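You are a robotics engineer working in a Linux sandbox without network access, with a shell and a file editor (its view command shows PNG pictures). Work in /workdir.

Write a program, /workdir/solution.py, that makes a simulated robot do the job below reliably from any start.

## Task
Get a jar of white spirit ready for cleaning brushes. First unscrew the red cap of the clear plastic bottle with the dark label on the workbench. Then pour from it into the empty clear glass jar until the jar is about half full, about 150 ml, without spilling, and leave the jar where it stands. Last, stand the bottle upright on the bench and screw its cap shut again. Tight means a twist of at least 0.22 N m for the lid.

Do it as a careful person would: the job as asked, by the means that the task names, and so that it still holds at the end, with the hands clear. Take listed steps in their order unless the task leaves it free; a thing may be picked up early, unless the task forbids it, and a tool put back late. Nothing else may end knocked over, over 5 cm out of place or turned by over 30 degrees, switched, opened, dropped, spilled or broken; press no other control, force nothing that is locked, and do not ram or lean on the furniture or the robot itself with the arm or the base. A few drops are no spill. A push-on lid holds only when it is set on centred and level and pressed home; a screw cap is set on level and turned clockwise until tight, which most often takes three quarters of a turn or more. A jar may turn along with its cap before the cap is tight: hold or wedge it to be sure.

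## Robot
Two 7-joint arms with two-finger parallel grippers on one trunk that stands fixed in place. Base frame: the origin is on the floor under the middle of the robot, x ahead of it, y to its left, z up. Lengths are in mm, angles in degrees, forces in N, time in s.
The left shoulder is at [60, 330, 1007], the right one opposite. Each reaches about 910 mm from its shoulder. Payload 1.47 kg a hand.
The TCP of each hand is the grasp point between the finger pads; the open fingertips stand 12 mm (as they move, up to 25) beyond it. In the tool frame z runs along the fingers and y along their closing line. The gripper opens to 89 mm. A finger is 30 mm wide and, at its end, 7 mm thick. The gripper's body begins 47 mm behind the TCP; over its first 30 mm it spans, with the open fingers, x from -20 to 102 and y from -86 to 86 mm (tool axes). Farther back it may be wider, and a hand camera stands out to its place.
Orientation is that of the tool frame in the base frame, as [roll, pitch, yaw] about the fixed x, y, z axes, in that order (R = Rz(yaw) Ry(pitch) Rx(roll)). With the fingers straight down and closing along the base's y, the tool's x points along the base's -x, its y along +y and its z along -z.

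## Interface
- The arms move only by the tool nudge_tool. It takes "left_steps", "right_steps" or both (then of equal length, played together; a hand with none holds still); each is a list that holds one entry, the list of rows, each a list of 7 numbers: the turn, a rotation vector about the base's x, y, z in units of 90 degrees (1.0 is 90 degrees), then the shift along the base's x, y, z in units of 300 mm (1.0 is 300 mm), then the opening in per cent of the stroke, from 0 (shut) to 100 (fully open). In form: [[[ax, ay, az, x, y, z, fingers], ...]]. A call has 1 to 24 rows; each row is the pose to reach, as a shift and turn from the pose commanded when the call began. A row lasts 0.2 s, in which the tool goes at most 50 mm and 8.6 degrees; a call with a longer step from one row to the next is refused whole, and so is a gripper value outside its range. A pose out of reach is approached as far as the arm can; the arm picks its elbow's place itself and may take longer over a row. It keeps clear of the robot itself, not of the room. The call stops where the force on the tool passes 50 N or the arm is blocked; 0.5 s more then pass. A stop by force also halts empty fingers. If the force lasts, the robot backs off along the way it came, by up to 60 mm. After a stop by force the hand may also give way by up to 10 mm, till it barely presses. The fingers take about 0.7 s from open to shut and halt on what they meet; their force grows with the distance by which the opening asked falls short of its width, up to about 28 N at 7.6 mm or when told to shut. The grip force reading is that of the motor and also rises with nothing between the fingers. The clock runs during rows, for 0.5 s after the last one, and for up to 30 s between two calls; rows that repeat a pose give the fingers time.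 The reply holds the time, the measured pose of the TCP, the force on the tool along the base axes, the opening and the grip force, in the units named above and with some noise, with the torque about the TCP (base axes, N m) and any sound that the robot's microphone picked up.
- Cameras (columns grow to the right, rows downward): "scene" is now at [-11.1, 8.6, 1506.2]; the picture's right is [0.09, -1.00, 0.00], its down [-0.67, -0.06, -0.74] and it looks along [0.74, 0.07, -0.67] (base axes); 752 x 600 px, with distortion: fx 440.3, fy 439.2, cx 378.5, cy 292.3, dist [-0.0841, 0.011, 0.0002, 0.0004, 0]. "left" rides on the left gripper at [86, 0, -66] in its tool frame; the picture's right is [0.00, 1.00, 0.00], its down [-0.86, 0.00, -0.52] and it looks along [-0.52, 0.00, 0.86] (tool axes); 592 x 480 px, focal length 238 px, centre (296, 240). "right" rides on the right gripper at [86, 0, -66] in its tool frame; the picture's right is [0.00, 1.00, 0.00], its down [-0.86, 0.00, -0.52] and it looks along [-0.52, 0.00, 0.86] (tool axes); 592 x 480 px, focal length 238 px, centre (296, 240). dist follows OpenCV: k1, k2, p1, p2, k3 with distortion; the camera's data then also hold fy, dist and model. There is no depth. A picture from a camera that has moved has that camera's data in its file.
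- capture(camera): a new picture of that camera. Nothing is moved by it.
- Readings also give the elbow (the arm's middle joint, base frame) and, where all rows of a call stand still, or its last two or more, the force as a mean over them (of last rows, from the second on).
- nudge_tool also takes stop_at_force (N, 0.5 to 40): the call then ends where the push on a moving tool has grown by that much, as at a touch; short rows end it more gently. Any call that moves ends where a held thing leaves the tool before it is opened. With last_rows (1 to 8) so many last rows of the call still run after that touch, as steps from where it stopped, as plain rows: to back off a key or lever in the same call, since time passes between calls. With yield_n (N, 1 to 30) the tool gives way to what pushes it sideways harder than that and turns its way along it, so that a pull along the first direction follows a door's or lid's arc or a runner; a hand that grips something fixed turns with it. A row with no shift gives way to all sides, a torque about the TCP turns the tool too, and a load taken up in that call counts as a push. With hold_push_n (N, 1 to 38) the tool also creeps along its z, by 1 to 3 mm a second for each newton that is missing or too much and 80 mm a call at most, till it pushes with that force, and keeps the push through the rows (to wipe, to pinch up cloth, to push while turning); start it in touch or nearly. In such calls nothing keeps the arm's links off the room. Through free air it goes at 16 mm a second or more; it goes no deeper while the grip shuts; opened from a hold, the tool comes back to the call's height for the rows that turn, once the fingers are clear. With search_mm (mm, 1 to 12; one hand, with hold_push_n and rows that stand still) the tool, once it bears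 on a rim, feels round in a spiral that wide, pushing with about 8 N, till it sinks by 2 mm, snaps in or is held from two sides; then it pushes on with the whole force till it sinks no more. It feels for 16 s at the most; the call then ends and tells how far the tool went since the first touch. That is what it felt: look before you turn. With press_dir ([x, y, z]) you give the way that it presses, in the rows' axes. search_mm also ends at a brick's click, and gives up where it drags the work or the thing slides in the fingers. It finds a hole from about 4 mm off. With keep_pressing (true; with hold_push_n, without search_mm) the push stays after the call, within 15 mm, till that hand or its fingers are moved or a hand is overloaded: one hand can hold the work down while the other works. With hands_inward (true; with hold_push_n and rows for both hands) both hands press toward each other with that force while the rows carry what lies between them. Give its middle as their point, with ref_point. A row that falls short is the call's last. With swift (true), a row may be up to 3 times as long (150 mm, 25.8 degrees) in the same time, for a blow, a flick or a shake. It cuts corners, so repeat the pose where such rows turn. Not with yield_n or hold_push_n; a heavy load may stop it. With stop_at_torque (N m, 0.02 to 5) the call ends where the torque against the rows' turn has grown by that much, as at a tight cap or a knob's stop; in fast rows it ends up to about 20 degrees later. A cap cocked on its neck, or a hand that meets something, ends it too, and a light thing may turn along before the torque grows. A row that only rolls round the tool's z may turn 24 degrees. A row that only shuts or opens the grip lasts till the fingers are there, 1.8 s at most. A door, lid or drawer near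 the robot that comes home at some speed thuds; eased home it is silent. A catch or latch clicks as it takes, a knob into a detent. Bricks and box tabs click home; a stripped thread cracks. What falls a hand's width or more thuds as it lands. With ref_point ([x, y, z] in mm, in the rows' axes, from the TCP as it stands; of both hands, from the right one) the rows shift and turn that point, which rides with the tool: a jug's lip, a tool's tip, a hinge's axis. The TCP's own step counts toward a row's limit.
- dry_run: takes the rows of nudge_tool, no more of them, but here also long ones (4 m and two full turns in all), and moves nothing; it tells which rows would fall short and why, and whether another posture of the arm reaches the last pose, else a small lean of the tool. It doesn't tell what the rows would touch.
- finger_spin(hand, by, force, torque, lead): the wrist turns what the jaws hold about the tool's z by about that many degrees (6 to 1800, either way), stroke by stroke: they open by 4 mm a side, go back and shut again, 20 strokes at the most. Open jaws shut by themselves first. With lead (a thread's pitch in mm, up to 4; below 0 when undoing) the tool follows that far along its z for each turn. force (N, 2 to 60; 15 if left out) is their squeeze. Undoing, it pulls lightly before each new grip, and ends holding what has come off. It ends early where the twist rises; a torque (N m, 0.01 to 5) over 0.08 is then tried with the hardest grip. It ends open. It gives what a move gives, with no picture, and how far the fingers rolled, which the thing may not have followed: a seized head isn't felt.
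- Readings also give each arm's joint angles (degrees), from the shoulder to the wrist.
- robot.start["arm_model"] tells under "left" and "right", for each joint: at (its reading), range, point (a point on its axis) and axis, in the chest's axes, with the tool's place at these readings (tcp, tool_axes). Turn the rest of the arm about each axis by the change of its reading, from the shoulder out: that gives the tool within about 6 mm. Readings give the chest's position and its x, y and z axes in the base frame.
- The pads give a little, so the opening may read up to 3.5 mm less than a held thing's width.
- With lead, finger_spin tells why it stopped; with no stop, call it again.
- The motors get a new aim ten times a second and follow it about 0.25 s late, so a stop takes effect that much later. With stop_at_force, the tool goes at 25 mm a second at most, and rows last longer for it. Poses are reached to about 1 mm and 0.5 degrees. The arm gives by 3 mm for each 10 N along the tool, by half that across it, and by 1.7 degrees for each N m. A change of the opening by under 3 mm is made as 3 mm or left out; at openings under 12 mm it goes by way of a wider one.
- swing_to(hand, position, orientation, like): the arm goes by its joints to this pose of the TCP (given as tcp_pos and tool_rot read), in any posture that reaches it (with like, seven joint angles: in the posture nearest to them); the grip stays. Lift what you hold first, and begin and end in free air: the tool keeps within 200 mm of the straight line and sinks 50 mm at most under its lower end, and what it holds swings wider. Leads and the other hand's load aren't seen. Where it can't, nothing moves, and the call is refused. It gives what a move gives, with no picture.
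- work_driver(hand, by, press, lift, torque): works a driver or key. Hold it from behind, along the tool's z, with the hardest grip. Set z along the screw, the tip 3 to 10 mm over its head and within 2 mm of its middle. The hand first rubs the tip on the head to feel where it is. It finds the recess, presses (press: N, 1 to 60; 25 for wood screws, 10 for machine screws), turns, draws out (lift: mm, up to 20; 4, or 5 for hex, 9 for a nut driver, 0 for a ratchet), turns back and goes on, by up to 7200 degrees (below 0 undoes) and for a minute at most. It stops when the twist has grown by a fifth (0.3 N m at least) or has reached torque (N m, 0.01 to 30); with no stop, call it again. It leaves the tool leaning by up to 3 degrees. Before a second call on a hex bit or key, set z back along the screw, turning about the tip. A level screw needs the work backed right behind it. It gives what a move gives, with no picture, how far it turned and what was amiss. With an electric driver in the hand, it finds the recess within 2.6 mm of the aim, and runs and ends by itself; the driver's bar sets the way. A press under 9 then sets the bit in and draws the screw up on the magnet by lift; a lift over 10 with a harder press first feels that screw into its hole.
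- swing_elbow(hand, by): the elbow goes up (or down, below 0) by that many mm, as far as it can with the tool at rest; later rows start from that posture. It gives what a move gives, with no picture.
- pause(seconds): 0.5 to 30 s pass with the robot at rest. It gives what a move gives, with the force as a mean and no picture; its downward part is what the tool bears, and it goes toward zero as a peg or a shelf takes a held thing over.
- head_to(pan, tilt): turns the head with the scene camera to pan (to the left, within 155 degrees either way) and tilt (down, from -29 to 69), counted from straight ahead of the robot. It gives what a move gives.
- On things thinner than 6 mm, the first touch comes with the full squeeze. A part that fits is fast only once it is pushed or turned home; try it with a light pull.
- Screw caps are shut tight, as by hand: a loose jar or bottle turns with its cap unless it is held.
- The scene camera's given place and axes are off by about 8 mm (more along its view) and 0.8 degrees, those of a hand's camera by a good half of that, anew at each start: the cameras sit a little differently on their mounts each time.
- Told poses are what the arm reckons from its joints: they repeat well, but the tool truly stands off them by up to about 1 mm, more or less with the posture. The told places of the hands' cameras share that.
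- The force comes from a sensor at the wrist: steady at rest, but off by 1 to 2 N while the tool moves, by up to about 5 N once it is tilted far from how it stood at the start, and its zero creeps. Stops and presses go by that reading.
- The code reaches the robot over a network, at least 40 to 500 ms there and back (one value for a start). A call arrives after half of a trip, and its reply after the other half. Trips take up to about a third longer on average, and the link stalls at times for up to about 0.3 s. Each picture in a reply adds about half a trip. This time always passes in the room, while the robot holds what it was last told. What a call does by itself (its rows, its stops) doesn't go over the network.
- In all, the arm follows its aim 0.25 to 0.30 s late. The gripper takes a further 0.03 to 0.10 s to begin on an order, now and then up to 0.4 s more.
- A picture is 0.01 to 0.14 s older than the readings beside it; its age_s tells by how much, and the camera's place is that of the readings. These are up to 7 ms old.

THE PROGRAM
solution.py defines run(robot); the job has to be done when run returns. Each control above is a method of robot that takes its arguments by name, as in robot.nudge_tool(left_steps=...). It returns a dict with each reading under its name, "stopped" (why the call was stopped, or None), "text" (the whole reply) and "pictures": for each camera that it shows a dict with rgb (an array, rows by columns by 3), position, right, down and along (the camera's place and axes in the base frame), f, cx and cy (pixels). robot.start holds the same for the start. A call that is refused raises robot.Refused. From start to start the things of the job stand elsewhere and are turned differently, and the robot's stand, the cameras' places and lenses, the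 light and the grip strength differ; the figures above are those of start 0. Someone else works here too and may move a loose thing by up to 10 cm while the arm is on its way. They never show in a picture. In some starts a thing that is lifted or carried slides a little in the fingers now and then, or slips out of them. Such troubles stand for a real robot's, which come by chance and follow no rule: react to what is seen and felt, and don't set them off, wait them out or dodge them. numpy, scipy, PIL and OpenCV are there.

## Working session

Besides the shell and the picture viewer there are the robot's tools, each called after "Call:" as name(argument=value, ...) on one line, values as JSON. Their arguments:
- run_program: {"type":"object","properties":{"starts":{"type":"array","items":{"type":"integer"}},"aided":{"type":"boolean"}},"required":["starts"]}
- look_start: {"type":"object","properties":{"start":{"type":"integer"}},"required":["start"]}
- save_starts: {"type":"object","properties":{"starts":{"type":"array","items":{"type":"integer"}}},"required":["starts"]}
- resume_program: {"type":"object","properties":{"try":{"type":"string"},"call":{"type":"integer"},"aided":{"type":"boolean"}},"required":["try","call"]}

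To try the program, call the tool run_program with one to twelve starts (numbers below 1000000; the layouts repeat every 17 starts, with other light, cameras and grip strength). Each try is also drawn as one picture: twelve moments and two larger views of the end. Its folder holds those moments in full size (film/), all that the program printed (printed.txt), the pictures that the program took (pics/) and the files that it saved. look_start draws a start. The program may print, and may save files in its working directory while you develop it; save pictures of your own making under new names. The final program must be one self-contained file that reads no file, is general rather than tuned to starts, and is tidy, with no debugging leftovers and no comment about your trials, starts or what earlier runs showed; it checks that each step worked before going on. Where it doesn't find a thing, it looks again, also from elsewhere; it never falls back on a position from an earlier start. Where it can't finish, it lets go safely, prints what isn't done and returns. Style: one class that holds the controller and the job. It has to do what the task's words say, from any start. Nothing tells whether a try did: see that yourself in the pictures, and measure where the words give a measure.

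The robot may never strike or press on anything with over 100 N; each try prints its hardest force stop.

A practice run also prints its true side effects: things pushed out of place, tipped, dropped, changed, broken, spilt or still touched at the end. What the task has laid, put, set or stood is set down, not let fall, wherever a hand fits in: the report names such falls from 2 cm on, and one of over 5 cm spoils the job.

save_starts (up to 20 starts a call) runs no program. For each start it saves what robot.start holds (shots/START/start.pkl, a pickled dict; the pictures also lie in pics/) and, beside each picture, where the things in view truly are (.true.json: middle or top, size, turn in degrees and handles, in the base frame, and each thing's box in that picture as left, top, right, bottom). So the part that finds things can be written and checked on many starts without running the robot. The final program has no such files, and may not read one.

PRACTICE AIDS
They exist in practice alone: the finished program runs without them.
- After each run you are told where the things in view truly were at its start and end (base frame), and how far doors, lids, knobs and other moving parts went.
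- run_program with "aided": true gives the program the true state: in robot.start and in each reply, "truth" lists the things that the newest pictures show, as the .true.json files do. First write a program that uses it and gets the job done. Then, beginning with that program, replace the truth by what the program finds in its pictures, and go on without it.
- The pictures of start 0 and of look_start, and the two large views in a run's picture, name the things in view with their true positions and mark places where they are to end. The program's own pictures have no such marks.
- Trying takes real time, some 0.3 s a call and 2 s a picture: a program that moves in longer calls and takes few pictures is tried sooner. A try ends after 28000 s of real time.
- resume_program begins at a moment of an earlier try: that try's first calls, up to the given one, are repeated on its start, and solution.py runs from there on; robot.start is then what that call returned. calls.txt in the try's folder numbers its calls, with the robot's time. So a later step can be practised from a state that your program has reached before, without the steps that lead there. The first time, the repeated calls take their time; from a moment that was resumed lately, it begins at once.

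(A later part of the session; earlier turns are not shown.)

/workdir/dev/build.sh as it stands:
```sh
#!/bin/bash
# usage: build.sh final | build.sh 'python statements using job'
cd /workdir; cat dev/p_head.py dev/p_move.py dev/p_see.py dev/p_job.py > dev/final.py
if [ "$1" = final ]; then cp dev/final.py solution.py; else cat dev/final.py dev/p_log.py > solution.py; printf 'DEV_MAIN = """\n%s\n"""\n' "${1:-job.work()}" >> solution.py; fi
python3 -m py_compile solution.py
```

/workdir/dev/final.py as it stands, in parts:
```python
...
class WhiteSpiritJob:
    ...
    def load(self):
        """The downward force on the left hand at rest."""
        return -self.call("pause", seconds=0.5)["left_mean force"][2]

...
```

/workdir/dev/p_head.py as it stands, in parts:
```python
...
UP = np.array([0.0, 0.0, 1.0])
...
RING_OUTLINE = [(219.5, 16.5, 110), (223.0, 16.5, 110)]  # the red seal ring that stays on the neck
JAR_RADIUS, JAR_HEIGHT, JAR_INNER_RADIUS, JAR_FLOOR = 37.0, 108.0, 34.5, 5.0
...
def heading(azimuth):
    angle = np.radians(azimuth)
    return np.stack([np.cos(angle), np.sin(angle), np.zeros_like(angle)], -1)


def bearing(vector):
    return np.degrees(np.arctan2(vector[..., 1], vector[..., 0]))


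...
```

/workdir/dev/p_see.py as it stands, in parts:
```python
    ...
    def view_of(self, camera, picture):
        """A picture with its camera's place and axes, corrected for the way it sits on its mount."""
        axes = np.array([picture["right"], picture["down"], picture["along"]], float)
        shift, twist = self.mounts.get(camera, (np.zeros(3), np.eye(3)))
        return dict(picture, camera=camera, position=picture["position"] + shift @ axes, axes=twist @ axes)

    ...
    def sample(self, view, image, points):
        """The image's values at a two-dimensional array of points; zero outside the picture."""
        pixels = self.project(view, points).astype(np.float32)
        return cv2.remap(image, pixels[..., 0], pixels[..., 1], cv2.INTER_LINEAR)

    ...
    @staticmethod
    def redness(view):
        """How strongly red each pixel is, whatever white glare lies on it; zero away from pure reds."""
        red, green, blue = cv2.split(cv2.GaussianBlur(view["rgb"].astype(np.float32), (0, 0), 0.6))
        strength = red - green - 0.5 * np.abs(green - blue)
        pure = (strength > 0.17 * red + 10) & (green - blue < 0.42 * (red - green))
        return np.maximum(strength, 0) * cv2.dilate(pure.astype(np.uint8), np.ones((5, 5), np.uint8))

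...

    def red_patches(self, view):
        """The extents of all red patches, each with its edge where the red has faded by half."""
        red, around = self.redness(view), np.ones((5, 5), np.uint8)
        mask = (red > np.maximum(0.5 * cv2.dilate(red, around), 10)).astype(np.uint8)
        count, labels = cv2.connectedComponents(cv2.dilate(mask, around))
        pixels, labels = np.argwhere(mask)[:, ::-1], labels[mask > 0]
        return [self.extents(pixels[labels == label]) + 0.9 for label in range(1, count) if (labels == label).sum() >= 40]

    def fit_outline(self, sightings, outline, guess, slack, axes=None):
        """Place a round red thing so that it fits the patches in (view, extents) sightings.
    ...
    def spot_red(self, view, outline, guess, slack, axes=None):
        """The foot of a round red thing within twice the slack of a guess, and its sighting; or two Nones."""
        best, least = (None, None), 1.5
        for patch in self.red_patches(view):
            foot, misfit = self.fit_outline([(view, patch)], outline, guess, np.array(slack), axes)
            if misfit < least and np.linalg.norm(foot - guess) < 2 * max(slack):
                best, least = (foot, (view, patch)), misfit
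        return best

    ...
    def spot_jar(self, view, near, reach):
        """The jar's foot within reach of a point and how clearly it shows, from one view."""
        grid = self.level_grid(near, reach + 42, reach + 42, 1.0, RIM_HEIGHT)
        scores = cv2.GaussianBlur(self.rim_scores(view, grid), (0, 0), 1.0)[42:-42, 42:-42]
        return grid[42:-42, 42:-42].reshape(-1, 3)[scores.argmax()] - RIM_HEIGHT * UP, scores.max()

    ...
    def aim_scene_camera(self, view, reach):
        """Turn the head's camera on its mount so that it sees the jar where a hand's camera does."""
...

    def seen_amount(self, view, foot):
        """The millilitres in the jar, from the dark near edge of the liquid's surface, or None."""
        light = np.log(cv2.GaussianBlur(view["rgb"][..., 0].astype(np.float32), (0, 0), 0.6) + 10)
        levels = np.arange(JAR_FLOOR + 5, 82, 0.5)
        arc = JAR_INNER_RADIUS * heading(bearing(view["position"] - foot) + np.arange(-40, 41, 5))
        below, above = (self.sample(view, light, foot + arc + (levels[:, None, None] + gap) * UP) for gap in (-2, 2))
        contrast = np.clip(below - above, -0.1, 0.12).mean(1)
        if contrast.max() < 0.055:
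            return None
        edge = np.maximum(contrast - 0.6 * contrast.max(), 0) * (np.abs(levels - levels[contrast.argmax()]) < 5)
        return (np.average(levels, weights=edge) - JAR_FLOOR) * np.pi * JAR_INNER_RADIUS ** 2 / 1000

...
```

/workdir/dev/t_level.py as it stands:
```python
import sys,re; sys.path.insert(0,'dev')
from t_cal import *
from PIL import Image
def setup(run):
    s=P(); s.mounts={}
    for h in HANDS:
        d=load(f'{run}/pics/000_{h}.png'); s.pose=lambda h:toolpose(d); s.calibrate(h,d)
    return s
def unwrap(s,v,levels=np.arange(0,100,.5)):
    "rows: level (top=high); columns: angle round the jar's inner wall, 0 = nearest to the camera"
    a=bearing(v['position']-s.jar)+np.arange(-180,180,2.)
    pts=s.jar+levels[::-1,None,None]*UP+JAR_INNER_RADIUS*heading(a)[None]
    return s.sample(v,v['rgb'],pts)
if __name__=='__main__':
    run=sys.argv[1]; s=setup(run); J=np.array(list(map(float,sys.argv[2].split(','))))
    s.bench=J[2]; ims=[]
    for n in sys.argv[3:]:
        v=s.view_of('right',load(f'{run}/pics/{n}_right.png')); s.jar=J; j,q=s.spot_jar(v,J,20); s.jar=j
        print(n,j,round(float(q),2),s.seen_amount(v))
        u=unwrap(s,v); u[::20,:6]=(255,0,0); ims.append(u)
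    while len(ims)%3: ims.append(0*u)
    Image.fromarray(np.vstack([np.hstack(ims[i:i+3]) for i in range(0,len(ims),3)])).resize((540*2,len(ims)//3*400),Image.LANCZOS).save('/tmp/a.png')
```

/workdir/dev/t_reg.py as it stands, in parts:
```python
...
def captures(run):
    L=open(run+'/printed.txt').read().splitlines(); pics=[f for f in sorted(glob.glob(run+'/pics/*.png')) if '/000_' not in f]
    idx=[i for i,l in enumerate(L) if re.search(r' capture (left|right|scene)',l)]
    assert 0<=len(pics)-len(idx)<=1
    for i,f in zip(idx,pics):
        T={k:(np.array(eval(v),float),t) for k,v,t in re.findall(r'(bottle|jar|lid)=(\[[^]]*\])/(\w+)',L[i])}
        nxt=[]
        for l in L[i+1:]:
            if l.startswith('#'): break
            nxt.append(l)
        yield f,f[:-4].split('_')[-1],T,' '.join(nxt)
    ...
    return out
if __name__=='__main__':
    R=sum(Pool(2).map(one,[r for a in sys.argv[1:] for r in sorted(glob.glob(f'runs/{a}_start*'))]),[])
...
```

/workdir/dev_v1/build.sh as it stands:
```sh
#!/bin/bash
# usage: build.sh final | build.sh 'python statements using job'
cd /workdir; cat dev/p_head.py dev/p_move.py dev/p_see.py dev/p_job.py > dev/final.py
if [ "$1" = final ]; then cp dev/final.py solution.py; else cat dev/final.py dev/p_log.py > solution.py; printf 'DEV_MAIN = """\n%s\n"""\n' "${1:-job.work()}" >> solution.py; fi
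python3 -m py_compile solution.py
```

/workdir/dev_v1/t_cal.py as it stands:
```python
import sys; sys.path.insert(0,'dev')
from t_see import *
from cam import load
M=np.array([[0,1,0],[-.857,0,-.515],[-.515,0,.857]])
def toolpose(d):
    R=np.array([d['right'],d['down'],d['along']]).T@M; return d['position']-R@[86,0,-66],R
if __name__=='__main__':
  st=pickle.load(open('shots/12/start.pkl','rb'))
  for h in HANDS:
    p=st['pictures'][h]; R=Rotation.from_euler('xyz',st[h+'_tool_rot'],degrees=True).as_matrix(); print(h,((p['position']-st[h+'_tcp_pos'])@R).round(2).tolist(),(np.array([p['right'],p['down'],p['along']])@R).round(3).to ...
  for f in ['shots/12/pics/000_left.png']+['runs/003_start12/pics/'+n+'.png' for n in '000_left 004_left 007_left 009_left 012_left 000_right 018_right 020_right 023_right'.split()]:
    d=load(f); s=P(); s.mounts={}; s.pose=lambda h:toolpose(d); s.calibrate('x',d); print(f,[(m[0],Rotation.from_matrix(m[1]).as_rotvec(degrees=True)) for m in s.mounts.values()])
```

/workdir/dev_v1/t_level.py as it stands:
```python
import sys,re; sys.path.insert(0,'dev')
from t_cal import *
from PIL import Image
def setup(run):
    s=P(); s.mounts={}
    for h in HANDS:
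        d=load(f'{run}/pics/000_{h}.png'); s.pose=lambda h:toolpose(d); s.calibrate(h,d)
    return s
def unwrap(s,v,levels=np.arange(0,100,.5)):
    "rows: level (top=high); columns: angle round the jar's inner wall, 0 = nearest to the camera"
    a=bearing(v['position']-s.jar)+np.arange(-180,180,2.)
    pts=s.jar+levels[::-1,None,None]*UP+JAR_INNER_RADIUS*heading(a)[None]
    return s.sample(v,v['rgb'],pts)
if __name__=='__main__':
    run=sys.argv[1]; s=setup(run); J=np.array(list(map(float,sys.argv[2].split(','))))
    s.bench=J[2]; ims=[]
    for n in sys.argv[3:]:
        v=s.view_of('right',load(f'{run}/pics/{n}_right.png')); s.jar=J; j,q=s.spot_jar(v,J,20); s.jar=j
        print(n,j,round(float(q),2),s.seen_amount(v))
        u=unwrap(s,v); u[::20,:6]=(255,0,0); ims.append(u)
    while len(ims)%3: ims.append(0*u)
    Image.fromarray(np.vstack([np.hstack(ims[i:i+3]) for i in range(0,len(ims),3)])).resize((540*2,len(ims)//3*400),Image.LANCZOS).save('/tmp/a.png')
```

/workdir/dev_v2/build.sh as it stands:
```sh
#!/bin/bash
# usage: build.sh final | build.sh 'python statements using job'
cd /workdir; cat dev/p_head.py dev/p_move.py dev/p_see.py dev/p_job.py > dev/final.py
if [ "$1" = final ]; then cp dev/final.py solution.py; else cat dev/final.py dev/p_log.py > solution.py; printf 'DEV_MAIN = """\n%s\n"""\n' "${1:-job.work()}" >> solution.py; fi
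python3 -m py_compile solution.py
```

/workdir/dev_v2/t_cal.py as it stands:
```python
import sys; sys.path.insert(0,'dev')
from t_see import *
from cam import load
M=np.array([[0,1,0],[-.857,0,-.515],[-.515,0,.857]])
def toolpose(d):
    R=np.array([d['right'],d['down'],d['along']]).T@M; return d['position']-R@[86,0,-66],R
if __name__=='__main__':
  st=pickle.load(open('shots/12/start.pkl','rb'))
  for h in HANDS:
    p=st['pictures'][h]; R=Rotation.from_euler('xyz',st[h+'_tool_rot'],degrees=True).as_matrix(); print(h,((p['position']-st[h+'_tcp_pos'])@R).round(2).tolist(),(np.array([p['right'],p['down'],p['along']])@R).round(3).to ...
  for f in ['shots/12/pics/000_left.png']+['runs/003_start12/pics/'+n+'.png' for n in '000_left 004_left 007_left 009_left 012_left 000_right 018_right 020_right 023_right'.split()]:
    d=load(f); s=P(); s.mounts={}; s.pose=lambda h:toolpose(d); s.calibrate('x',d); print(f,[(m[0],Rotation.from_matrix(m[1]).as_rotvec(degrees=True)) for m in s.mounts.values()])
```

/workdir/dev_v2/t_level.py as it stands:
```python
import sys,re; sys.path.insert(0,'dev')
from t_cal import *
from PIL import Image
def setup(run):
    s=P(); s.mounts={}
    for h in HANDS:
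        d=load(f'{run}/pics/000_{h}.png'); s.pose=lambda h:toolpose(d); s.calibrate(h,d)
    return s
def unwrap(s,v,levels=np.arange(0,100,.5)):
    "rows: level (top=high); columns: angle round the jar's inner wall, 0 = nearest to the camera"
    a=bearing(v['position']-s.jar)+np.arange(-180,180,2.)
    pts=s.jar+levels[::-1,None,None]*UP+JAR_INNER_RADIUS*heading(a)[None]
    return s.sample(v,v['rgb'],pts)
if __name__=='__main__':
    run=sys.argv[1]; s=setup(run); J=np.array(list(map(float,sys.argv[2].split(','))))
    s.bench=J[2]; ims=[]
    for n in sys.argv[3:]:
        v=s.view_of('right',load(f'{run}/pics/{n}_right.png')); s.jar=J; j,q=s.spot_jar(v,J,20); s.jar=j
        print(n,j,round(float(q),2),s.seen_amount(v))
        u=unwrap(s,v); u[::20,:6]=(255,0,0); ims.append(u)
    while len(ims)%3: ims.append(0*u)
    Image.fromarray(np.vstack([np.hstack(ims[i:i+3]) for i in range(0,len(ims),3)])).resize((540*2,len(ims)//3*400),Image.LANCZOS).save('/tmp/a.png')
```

View /tmp/a.png

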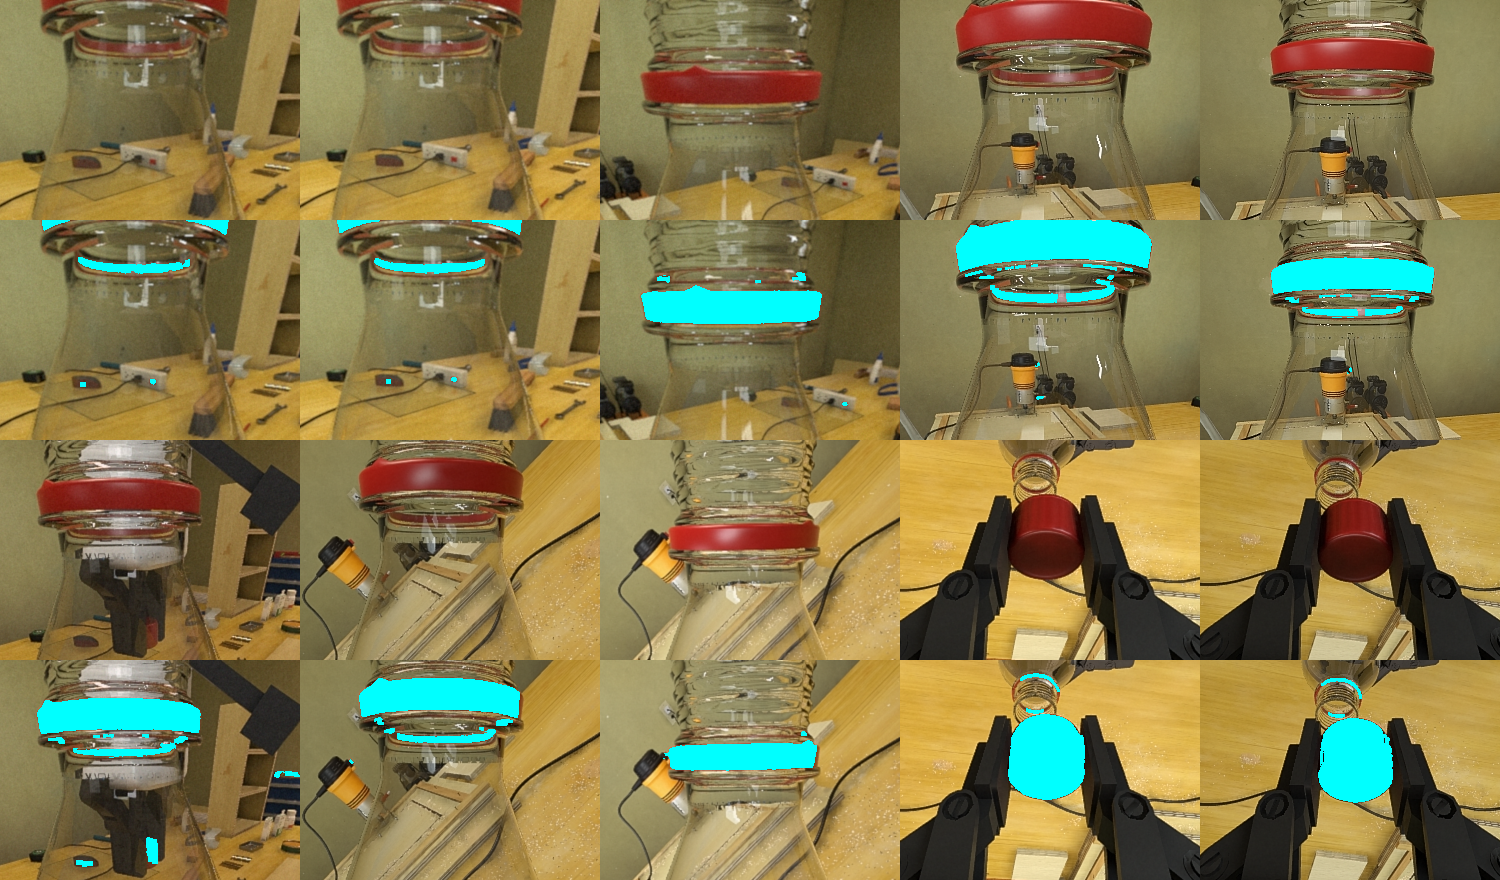

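```bash
cd /workdir && python3 - <<'EOF'
def sub(path, old, new, n=1):
    s=open(path).read(); assert s.count(old)==n,(path,old,s.count(old)); open(path,'w').write(s.replace(old,new))
H,M,S,J,L=('dev/p_%s.py'%n for n in 'head move see job log'.split())
sub(S,'''    def redness(view):
        """How strongly red each pixel is, whatever white glare lies on it; zero away from pure reds."""''','''    def redness(view, purity):
        """How strongly red each pixel is, whatever white glare lies on it; zero away from reds of that purity."""''')
sub(S,"(strength > 0.17 * red + 10)","(strength > purity * red + 10)")
sub(S,'''    def red_patches(self, view):
        """The extents of all red patches, each with its edge where the red has faded by half."""
        red, around = self.redness(view), np.ones((5, 5), np.uint8)
        mask = (red > np.maximum(0.5 * cv2.dilate(red, around), 10)).astype(np.uint8)
''','''    def red_patches(self, view, held=False):
        """The extents of all red patches, each with its edge where the red has faded by half.

        Of a thing in the hand only broad, deep red counts, not what shines through the bottle's neck.
        """
        red, around = self.redness(view, 0.45 if held else 0.17), np.ones((5, 5), np.uint8)
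        mask = (red > np.maximum(0.5 * cv2.dilate(red, around), 10)).astype(np.uint8)
        if held:
            mask = cv2.morphologyEx(mask, cv2.MORPH_OPEN, np.ones((9, 3), np.uint8))
''')
sub(S,"        for patch in self.red_patches(view):\n            foot, misfit = self.fit_outline([(view, patch)], outline","        for patch in self.red_patches(view, held=axes is not None):\n            foot, misfit = self.fit_outline([(view, patch)], outline")
EOF
dev/build.sh; echo NEW; python3 dev/t_reg.py 010 011
cat > dev/t_level5.py <<'EOF'
import sys,re; sys.path.insert(0,'dev')
from t_reg import *
def pours(run):
    s=setup(run); txt=open(run+'/printed.txt').read(); m=re.findall(r"watch_jar \('(\w+)', array\((\[[^]]*\])",txt)
    if not m: return
    foot=np.array(eval(m[-1][1])); s.bench=foot[2]; s.jar=foot
    for f,cam,T,nxt in captures(run):
        if 'seen_amount' in nxt:
            v=s.view_of(cam,load(f))
            if cam=='scene' and 'scene' not in s.mounts:
                s.jar=foot; s.aim_scene_camera(v,40); v=s.view_of(cam,load(f))
            yield s,v,foot,f,re.search(r'seen_amount \(([\w.]+)',nxt).group(1)
if __name__=='__main__':
    rows=[]
    for r in sys.argv[1:]:
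        ims=[]
        for s,v,foot,f,a in pours('runs/'+r):
            u=unwrap(s,v)[:,50:130].copy(); u=np.clip((u.astype(float)-u.mean())*2+128,0,255).astype(np.uint8); cv2.putText(u,a[:5],(2,12),0,.4,(0,0,255)); ims.append(u)
        rows.append(np.hstack((ims+[0*u]*20)[2:20]))
    Image.fromarray(np.vstack(rows)).save('/tmp/a.png')
EOF
python3 dev/t_level5.py 011_start20 011_start30 011_start27 011_start29 011_start5
```

```text
NEW
cappedleft 23 [-1.5  1.4  1.2] [1.4 1.5 0.7] [4.6 4.3 2.8] missed []
   worst [('011_start31/031_left', [-5.0, 4.0, 2.0]), ('010_start11/034_left', [-4.0, 4.0, 3.0]), ('010_start3/034_left', [-2.0, 4.0, 1.0]), ('011_start20/032_left', [-3.0, 3.0, 1.0])]
cappedright 148 [1.1 0.3 0.8] [0.9 1.1 0.6] [3.3 2.8 2.1] missed []
   worst [('011_start31/120_right', [3.0, -1.0, 1.0]), ('011_start31/029_right', [3.0, 1.0, 2.0]), ('011_start31/034_right', [3.0, 1.0, 2.0]), ('011_start31/023_right', [3.0, 0.0, 2.0])]
held 26 [0.5 0.2 2.2] [0.8 0.8 1. ] [1.8 2.  4.2] missed ['010_start0/109_right', '010_start10/106_right', '010_start15/051_right', '010_start15/110_right', '010_start16/098_right', '010_start4/055_right', '010_start4/125_right', '010_start7/107_right', '010_start8/035_right', '011_start20/049_right', '011_start20/110_right', '011_start26/034_right', '011_start26/098_right', '011_start27/113_right', '011_start29/114_right', '011_start5/128_right']
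   worst [('010_start7/052_right', [-2.0, 0.0, 4.0]), ('011_start16/034_right', [1.0, -1.0, 4.0]), ('010_start16/034_right', [1.0, -0.0, 4.0]), ('011_start25/097_right', [0.0, 2.0, 3.0])]
ring 71 [-0.4  0.8 -0. ] [1.  1.  0.7] [2.6 2.8 2.9] missed ['010_start10/061_left', '010_start4/053_left', '010_start4/054_left', '010_start4/121_left', '010_start4/122_left', '010_start5/072_left', '011_start18/060_left', '011_start29/047_left', '011_start5/073_left', '011_start5/122_left', '011_start5/123_left', '011_start5/126_left']
   worst [('011_start31/108_left', [-2.0, 3.0, -1.0]), ('010_start14/051_left', [1.0, -1.0, -3.0]), ('010_start14/059_left', [2.0, -1.0, -2.0]), ('011_start31/047_left', [-3.0, 1.0, -1.0])]
```

View /tmp/a.png

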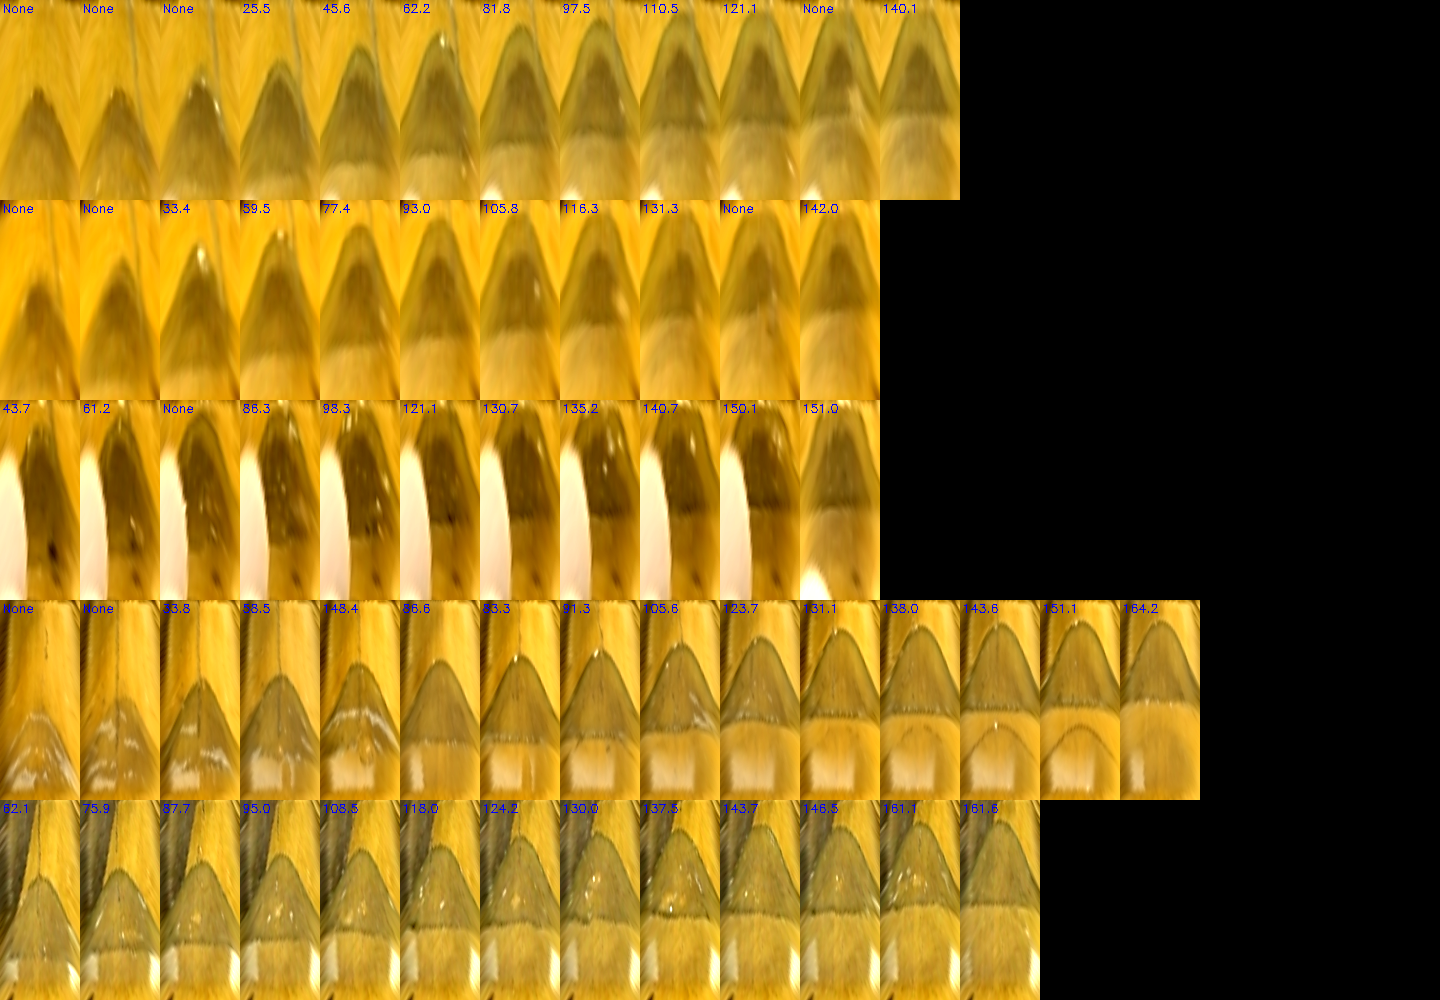

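```bash
cd /workdir && grep -B8 -A1 "watch_jar" runs/011_start27/printed.txt | cut -c1-160; cat > dev/t_level6.py <<'EOF'
import sys,re; sys.path.insert(0,'dev')
from t_level5 import *
levels=np.arange(JAR_FLOOR+3,82,.5)
def prof(s,v,foot,img,far,gap=2,half=40):
    b=bearing(v['position']-foot); arc=JAR_INNER_RADIUS*heading(b+180*far+np.arange(-half,half+1,5))
    lo,hi=(s.sample(v,img,foot+arc+(levels[:,None,None]+g)*UP) for g in (-gap,gap))
    return np.clip((hi-lo) if far else (lo-hi),-.1,.12).mean(1)
out={}
for run in sorted(glob.glob('runs/01[01]_start*')):
    R=[]
    for s,v,foot,f,a in pours(run):
        rgb=cv2.GaussianBlur(v['rgb'].astype(np.float32),(0,0),.6)
        red=np.log(rgb[...,0]+10); rb=np.log(np.maximum(rgb[...,0]-rgb[...,2],0)+15); rb2=np.log(np.maximum(rgb[...,0]-.6*rgb[...,2],0)+15)
        R.append({k:(prof(s,v,foot,i,0),prof(s,v,foot,i,1)) for k,i in dict(red=red,rb=rb,rb2=rb2).items()})
    if R: out[run]=R
pickle.dump(out,open('/tmp/prof.pkl','wb'))
EOF
python3 dev/t_level6.py; cat > dev/t_level7.py <<'EOF'
import pickle,numpy as np
D=pickle.load(open('/tmp/prof.pkl','rb')); levels=np.arange(8,82,.5); ml=(levels-5)*3.739
V={'red near':lambda r:r['red'][0],'rb2 near':lambda r:r['rb2'][0],'red both':lambda r:(r['red'][0]+r['red'][1])/2,'rb2 far':lambda r:r['rb2'][1]}
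for run,R in D.items():
    print(run)
    for k,f in V.items():
        o=[]
        for r in R:
            c=f(r); i=c.argmax(); o.append(f"{ml[i]:3.0f}:{100*c[i]:.0f}/{100*c[np.abs(levels-levels[i])>5].max():.0f}")
        print('  ',k.ljust(8),' '.join(o))
EOF
python3 dev/t_level7.py | sed -n '36,200p'
```

```text
#53 [19s] t=125.6 capture left TRUE bottle=[612, 367, 911]/84 sh jar=[624, 236, 834]/0 lid=[642, -180, 1069]/1
    find_mouth (True, array([110. ,  -0.8,  -0.4]))
#54 [36s] t=125.6 capture scene TRUE bottle=[612, 367, 911]/84 sh jar=[624, 236, 834]/0 lid=[642, -180, 1069]/1
    track_jar (array([620. , 233. , 783.5]), array([621. , 234. , 783.6]))
    shows_wall False
#55 [173s] t=131.1 nudge_tool right p=[642.3, -180.2, 1082.5] F=[0.1, 0.1, 0.0] w=75.2/34.4 q=[-4, 31, 31, 59, -16, 93, 59]
#56 [21s] t=131.1 capture right TRUE bottle=[612, 367, 911]/84 sh jar=[624, 236, 834]/0 lid=[642, -180, 1069]/2
    track_jar (None, array([621. , 234. , 783.6]))
    watch_jar ('scene', array([620. , 233. , 783.5]))
#57 [29s] t=133.2 nudge_tool left p=[613.6, 354.7, 913.7] F=[0.4, -0.8, -2.9] w=75.2/34.4 q=[59, 61, -77, 144, -22, -69, -20]
runs/010_start7
   red near  56:4/3  52:4/3  21:5/4  58:7/4  86:9/4 108:8/4 123:7/3 129:7/3 140:7/3 153:9/3
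   rb2 near  54:2/1  11:3/1  15:4/2  54:5/2  84:7/3 107:6/3 122:6/2 129:6/2 140:6/2 153:8/3
   red both 234:2/2  11:3/2  22:4/2  50:8/4  90:9/4 110:8/4 125:8/3 135:7/4 140:6/3 153:7/3
   rb2 far  222:4/3 222:4/3  21:5/4  49:9/4  90:9/5 114:9/5 127:8/5 138:7/5 217:5/5 206:5/5
runs/011_start16
   red near 108:2/2 101:2/2  11:3/2 108:3/2  15:4/3  24:5/3  50:6/4  60:7/3  67:7/3  75:7/3  82:6/4 103:7/3 120:7/3 129:8/3 144:8/3 146:9/3
   rb2 near 108:3/2 101:3/2  11:4/2 108:3/2  11:3/3  17:5/3  47:5/4  58:6/3  67:6/3  75:6/3  82:5/3 103:6/4 116:6/3 129:6/3 142:7/3 146:7/3
   red both 140:2/2  84:2/2  11:3/3  34:2/2  13:3/3  11:5/3  50:6/4  58:7/4  71:8/4  75:8/4  82:7/4  86:5/4 129:4/3 135:5/4 144:7/4 151:8/4
   rb2 far  151:4/3 151:4/3  11:5/4 151:4/3  11:5/4  11:6/5  47:8/5  56:8/5  69:8/5  71:7/5  79:6/5  17:5/5 138:5/5 155:7/5 155:8/6 161:10/6
runs/011_start18
   red near 286:2/1 286:1/1 286:1/1 286:2/1  19:7/2  37:8/2  58:9/2  80:10/3  92:9/2 108:9/2 122:8/2 127:11/3 144:7/3 146:12/1
   rb2 near 286:2/1  62:1/1 271:2/1 286:2/2  19:7/1  36:9/1  58:10/2  79:11/2  90:10/3 107:10/3 122:9/3 127:11/4 144:7/2 146:12/1
   red both 219:2/1 254:2/2 224:2/2 286:2/1  13:8/2  36:9/2  54:10/2  80:10/1  93:10/1 108:11/2 123:10/2 131:11/2 140:9/2 146:12/2
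   rb2 far  221:4/3 224:5/3 224:5/2 226:4/2  11:11/4  32:11/4  49:12/5  75:11/5  93:12/4 105:12/5 123:12/5 131:12/5 136:12/5 140:12/6
runs/011_start20
   red near  88:3/2  93:3/2  93:3/2  82:3/2  11:4/3  24:7/3  47:10/2  62:10/2  82:10/2  99:8/2 112:7/3 122:7/3 136:5/5 140:9/3
   rb2 near  86:3/2  84:3/2  88:3/2  77:4/3  11:4/3  22:6/3  47:8/3  62:9/3  82:8/3  97:7/3 110:5/3 122:6/3 189:4/4 140:7/3
   red both  84:1/1 215:2/1 215:1/1  82:1/1  11:3/1  15:7/3  43:9/2  65:8/3  84:10/4  99:9/3 112:8/4 122:7/4 131:4/4 136:5/5
   rb2 far  194:4/3 193:4/3 194:4/3 194:4/3 194:4/3  11:10/4  36:11/6  65:9/5  84:10/6  97:10/5 114:9/6 122:7/6 123:6/5  36:7/5
runs/011_start23
   red near 286:2/1 131:2/1  11:3/2  19:4/3  43:6/2  65:8/1  86:7/1  99:10/1 110:10/2 118:9/2 129:10/2 133:9/2 135:11/1 148:9/2 153:10/2
   rb2 near 286:2/1 135:1/1  11:3/1  19:7/3  43:7/3  65:9/2  86:9/3  97:11/2 110:11/3 120:10/3 129:10/3 131:10/3 135:10/3 148:10/3 151:10/2
   red both 286:1/1 157:1/1  11:4/1  26:6/3  45:8/2  69:9/2  88:8/2  95:9/2 108:8/2 114:6/2 120:4/3 125:3/2 131:3/2 153:5/2 157:6/2
   rb2 far  159:2/1 159:3/2  11:6/3  26:11/4  45:11/4  69:11/3  88:9/3  93:8/4 103:5/4 163:4/3 161:4/3 161:4/2 163:4/2 161:3/2 163:5/2
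runs/011_start25
   red near  77:3/1  77:3/1  77:3/2  11:4/2  26:7/3  47:9/2  67:8/3  86:7/3  99:7/2 108:6/3 129:6/3 135:6/3 142:8/3 148:10/3 151:10/3
   rb2 near  77:3/1  77:2/1  75:3/2  11:4/2  21:6/3  47:7/3  65:6/3  84:6/3  97:6/2 108:5/3 127:5/3 135:5/3 140:7/3 148:8/3 153:8/3
   red both 204:2/2 204:2/2 204:2/2  11:3/2  24:8/2  47:9/2  67:9/2  88:9/4 105:8/4 116:8/4 129:8/4 135:7/2 136:7/4 142:7/3 148:6/4
   rb2 far  204:5/4 204:5/4 204:5/4 204:5/4  22:11/5  45:10/5  67:11/5  86:10/6 107:10/6 120:9/6 127:8/6 133:7/6 135:6/6 198:6/5 198:6/6
runs/011_start26
   red near 120:4/4  99:4/3 129:4/4  99:4/3  15:4/4  34:8/4  56:10/4  73:10/4  86:10/4 105:9/4 114:10/3 122:8/3 125:10/4 136:9/4 151:8/5 155:10/4
   rb2 near  99:3/3  99:3/3 129:3/3 105:4/3  11:4/3  34:7/4  56:8/3  73:8/3  86:9/3 107:9/4 116:9/4 122:7/3 125:9/4 136:9/4 151:8/4 155:9/3
   red both 142:4/3 144:4/3 144:4/3 136:3/3  11:5/4  36:8/5  56:8/5  69:7/5  13:5/5 105:5/5 116:7/4 123:5/4 127:5/4 142:7/4 153:9/4 157:11/5
   rb2 far  142:4/3 142:4/3 144:4/3 142:4/4  11:8/4  36:10/8  56:8/6  11:7/6  13:8/6  21:8/5 142:7/7 146:10/6 151:11/6 153:10/4 161:11/6 166:12/7
runs/011_start27
   red near  11:4/2  19:4/3  45:6/3  62:6/4 170:4/4  82:6/3  95:7/4 123:8/3 131:7/2 136:8/2 140:7/2 150:8/2 151:10/4
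   rb2 near  11:4/2  11:5/4  41:5/4  62:6/3  71:4/4  82:6/3  97:6/3 123:7/3 131:6/3 136:7/3 140:6/3 151:7/3 151:9/3
   red both  11:3/2  19:5/2  41:7/3  62:8/3  75:7/4  82:7/3  90:5/4 127:4/3 133:5/4 136:5/3 142:6/3 153:7/4 155:8/5
   rb2 far  172:4/3  17:7/4  43:8/5  60:9/5  75:9/5  82:7/5  26:6/5  24:5/5  37:7/5 155:7/5 157:7/6 163:8/6 166:9/7
runs/011_start29
   red near 277:2/2  11:3/2  77:2/2  22:5/2  34:7/4  58:7/2 148:8/5  86:9/1  82:10/2  92:10/3 107:10/2 123:11/2 129:12/2 136:12/2 140:12/2 148:12/2 165:12/1
   rb2 near  11:5/2  11:5/2  11:7/2  11:6/2  32:6/5  54:6/4  73:5/3  84:10/4  82:12/3  93:11/3 108:12/3 122:12/3 129:12/3 135:12/3 140:12/3 146:12/3 161:12/3
   red both 273:3/2 273:2/2 273:3/2  17:4/2  32:9/2  49:8/3  71:7/3  79:8/3  82:11/2  90:11/1 107:11/2 123:11/2 135:11/2 142:12/2 148:11/2 155:12/2 161:11/2
   rb2 far  256:5/3 256:5/3 254:5/3 254:5/5  32:12/5  41:12/5  67:12/5  69:12/4  80:12/5  92:12/5 107:12/5 120:12/5 140:12/5 146:12/5 150:12/5 157:12/6 157:12/5
runs/011_start30
   red near  90:2/2  90:2/2  11:2/2  13:5/3  37:6/3  64:7/3  80:8/2  95:8/2 108:8/3 120:8/2 135:6/2 144:4/3 146:8/2
   rb2 near  73:2/1  80:2/2  11:2/2  11:5/3  36:5/3  62:6/3  80:6/3  93:7/3 107:7/3 120:6/2 133:4/3 142:4/2 146:6/3
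   red both  90:1/1  90:1/1  11:2/1  11:6/3  41:5/4  65:6/3  84:8/3  99:8/3 112:8/4 120:8/3 131:5/3  41:3/3 142:4/4
   rb2 far  189:4/3 187:3/2 187:4/3  11:7/4  45:7/6  73:8/4  86:10/5  99:8/5 112:7/6 118:6/5 185:6/5 185:6/4 185:5/5
runs/011_start31
   red near 103:2/1 110:2/1  11:4/2  19:5/2  28:7/2  41:7/2  64:7/3  79:7/3  95:7/3 112:7/3 125:7/2 129:8/2 140:7/2 144:7/2 153:8/3
   rb2 near  11:3/1  11:2/2  11:4/2  13:5/3  26:6/3  41:6/3  62:5/3  77:6/3  95:6/4 110:6/3 122:5/2 129:6/3 138:6/2 144:6/2 153:6/3
   red both  11:1/1 110:1/1  11:2/1  13:5/2  26:8/3  45:6/3  67:7/2  84:7/2  99:7/3 112:7/3 116:6/2 127:5/3 133:3/3 144:4/3 153:4/3
   rb2 far  185:3/3 181:3/2  11:4/3  11:7/3  24:9/4  54:8/5  69:9/4  86:8/4 101:7/4 108:6/4 114:5/4 181:4/4 181:4/4 181:5/3 181:5/4
runs/011_start5
   red near  11:4/2  11:3/2  56:6/3  69:11/3  80:11/3  90:12/3 101:11/3 112:11/2 118:11/2 125:11/3 135:12/4 136:11/3 140:12/3 155:11/3 155:12/2
   rb2 near  11:7/3  11:8/5  54:7/7  69:10/7  80:12/6  90:12/6 101:11/6 110:12/5 118:12/6 125:11/6 133:12/6 136:12/6 140:12/6 153:12/7 155:12/7
   red both 226:2/2  15:4/3  32:5/3  67:5/5  79:8/2  88:10/2  99:9/3 110:10/3 120:10/3 127:9/3 135:9/3 144:7/2 144:9/3 155:8/3 157:9/2
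   rb2 far  224:5/2  19:7/5  32:10/5  50:11/5  65:10/6  77:9/4  90:10/5 110:8/5 122:8/4 133:8/5 138:7/4 148:6/4 148:7/5 155:6/5 159:6/5
```

```bash
cd /workdir && cat > dev/t_mask.py <<'EOF'
import sys,re; sys.path.insert(0,'dev')
from t_level import *
ims=[]
for n in sys.argv[1:]:
    r,f=n.split('/'); s=setup('runs/'+r); d=load(f'runs/{r}/pics/{f}.png'); v=s.view_of(f[4:],d); red=s.redness(v,.45); im=v['rgb'].copy()
    mask=(red>np.maximum(0.5*cv2.dilate(red,np.ones((5,5),np.uint8)),10)); mask=cv2.morphologyEx(mask.astype(np.uint8), cv2.MORPH_OPEN, np.ones((9, 3), np.uint8))>0; im2=im.copy(); im2[mask]=(0,255,255)
    p,R=toolpose(d)
    if 'left' in f:
      for q in s.red_patches(v,True):
        foot,m=s.fit_outline([(v,q)],RING_OUTLINE,p-135*R[:,0],np.array((15,3,15)),R); print(n,(foot-p)@R+[243,0,0],round(float(m),2))
    b=(slice(0,260),slice(150,450)) if 'left' in f else (slice(210,470),slice(150,450))
    ims.append(np.vstack([im[b],im2[b]]))
while len(ims)%5: ims.append(0*ims[0])
Image.fromarray(np.vstack([np.hstack(ims[i:i+5]) for i in range(0,len(ims),5)])).save('/tmp/a.png')
EOF
python3 dev/t_mask.py 010_start10/061_left 010_start5/072_left 011_start18/060_left 011_start29/047_left 011_start5/073_left 011_start5/122_left 011_start5/126_left 010_start0/109_right 011_start20/049_right; cp /tmp/a.png /tmp/b.png; ls runs/011_start27/pics/*right.png | sed -n 9,12p
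python3 - <<'EOF'
import sys; sys.path.insert(0,'/workdir/dev')
import os; os.chdir('/workdir')
from t_reg import *
run='runs/011_start27'; s=setup(run); s.bench=783.5; s.jar=np.array([621,234,783.5])
for f,cam,T,nxt in captures(run):
    if 'watch_jar' in nxt: print(f); v=s.view_of(cam,load(f)); print(s.spot_jar(v,s.jar,130),s.spot_jar(v,s.jar,12)); Image.fromarray(v['rgb']).resize((1184,960),Image.LANCZOS).save('/tmp/a.png')
EOF
```

```text
010_start10/061_left [108.5   9.9  67.7] 1.01
010_start10/061_left [107.2 -44.5 151.5] 1.73
010_start5/072_left [ 94.3 -34.2 119.2] 3.53
010_start5/072_left [99.6 12.4 48.3] 2.14
011_start18/060_left [113.2 -36.6 167.9] 1.36
011_start18/060_left [111.2  12.3  68. ] 0.84
011_start29/047_left [105.1 -31.8 164.3] 1.41
011_start29/047_left [106.5  12.3  52.2] 1.5
011_start5/073_left [ 200.1 -112.4  312.2] 7.9
011_start5/073_left [83.  -1.5  0.8] 1.74
011_start5/122_left [68.8 -0.  11.1] 1.53
011_start5/126_left [97.9  0.9 13.8] 0.31
runs/011_start27/pics/042_right.png
runs/011_start27/pics/051_right.png
runs/011_start27/pics/068_right.png
runs/011_start27/pics/113_right.png
runs/011_start27/pics/068_right.png
(array([624. , 236. , 783.5]), np.float32(0.22839409)) (array([624. , 236. , 783.5]), np.float32(0.22839409))
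```

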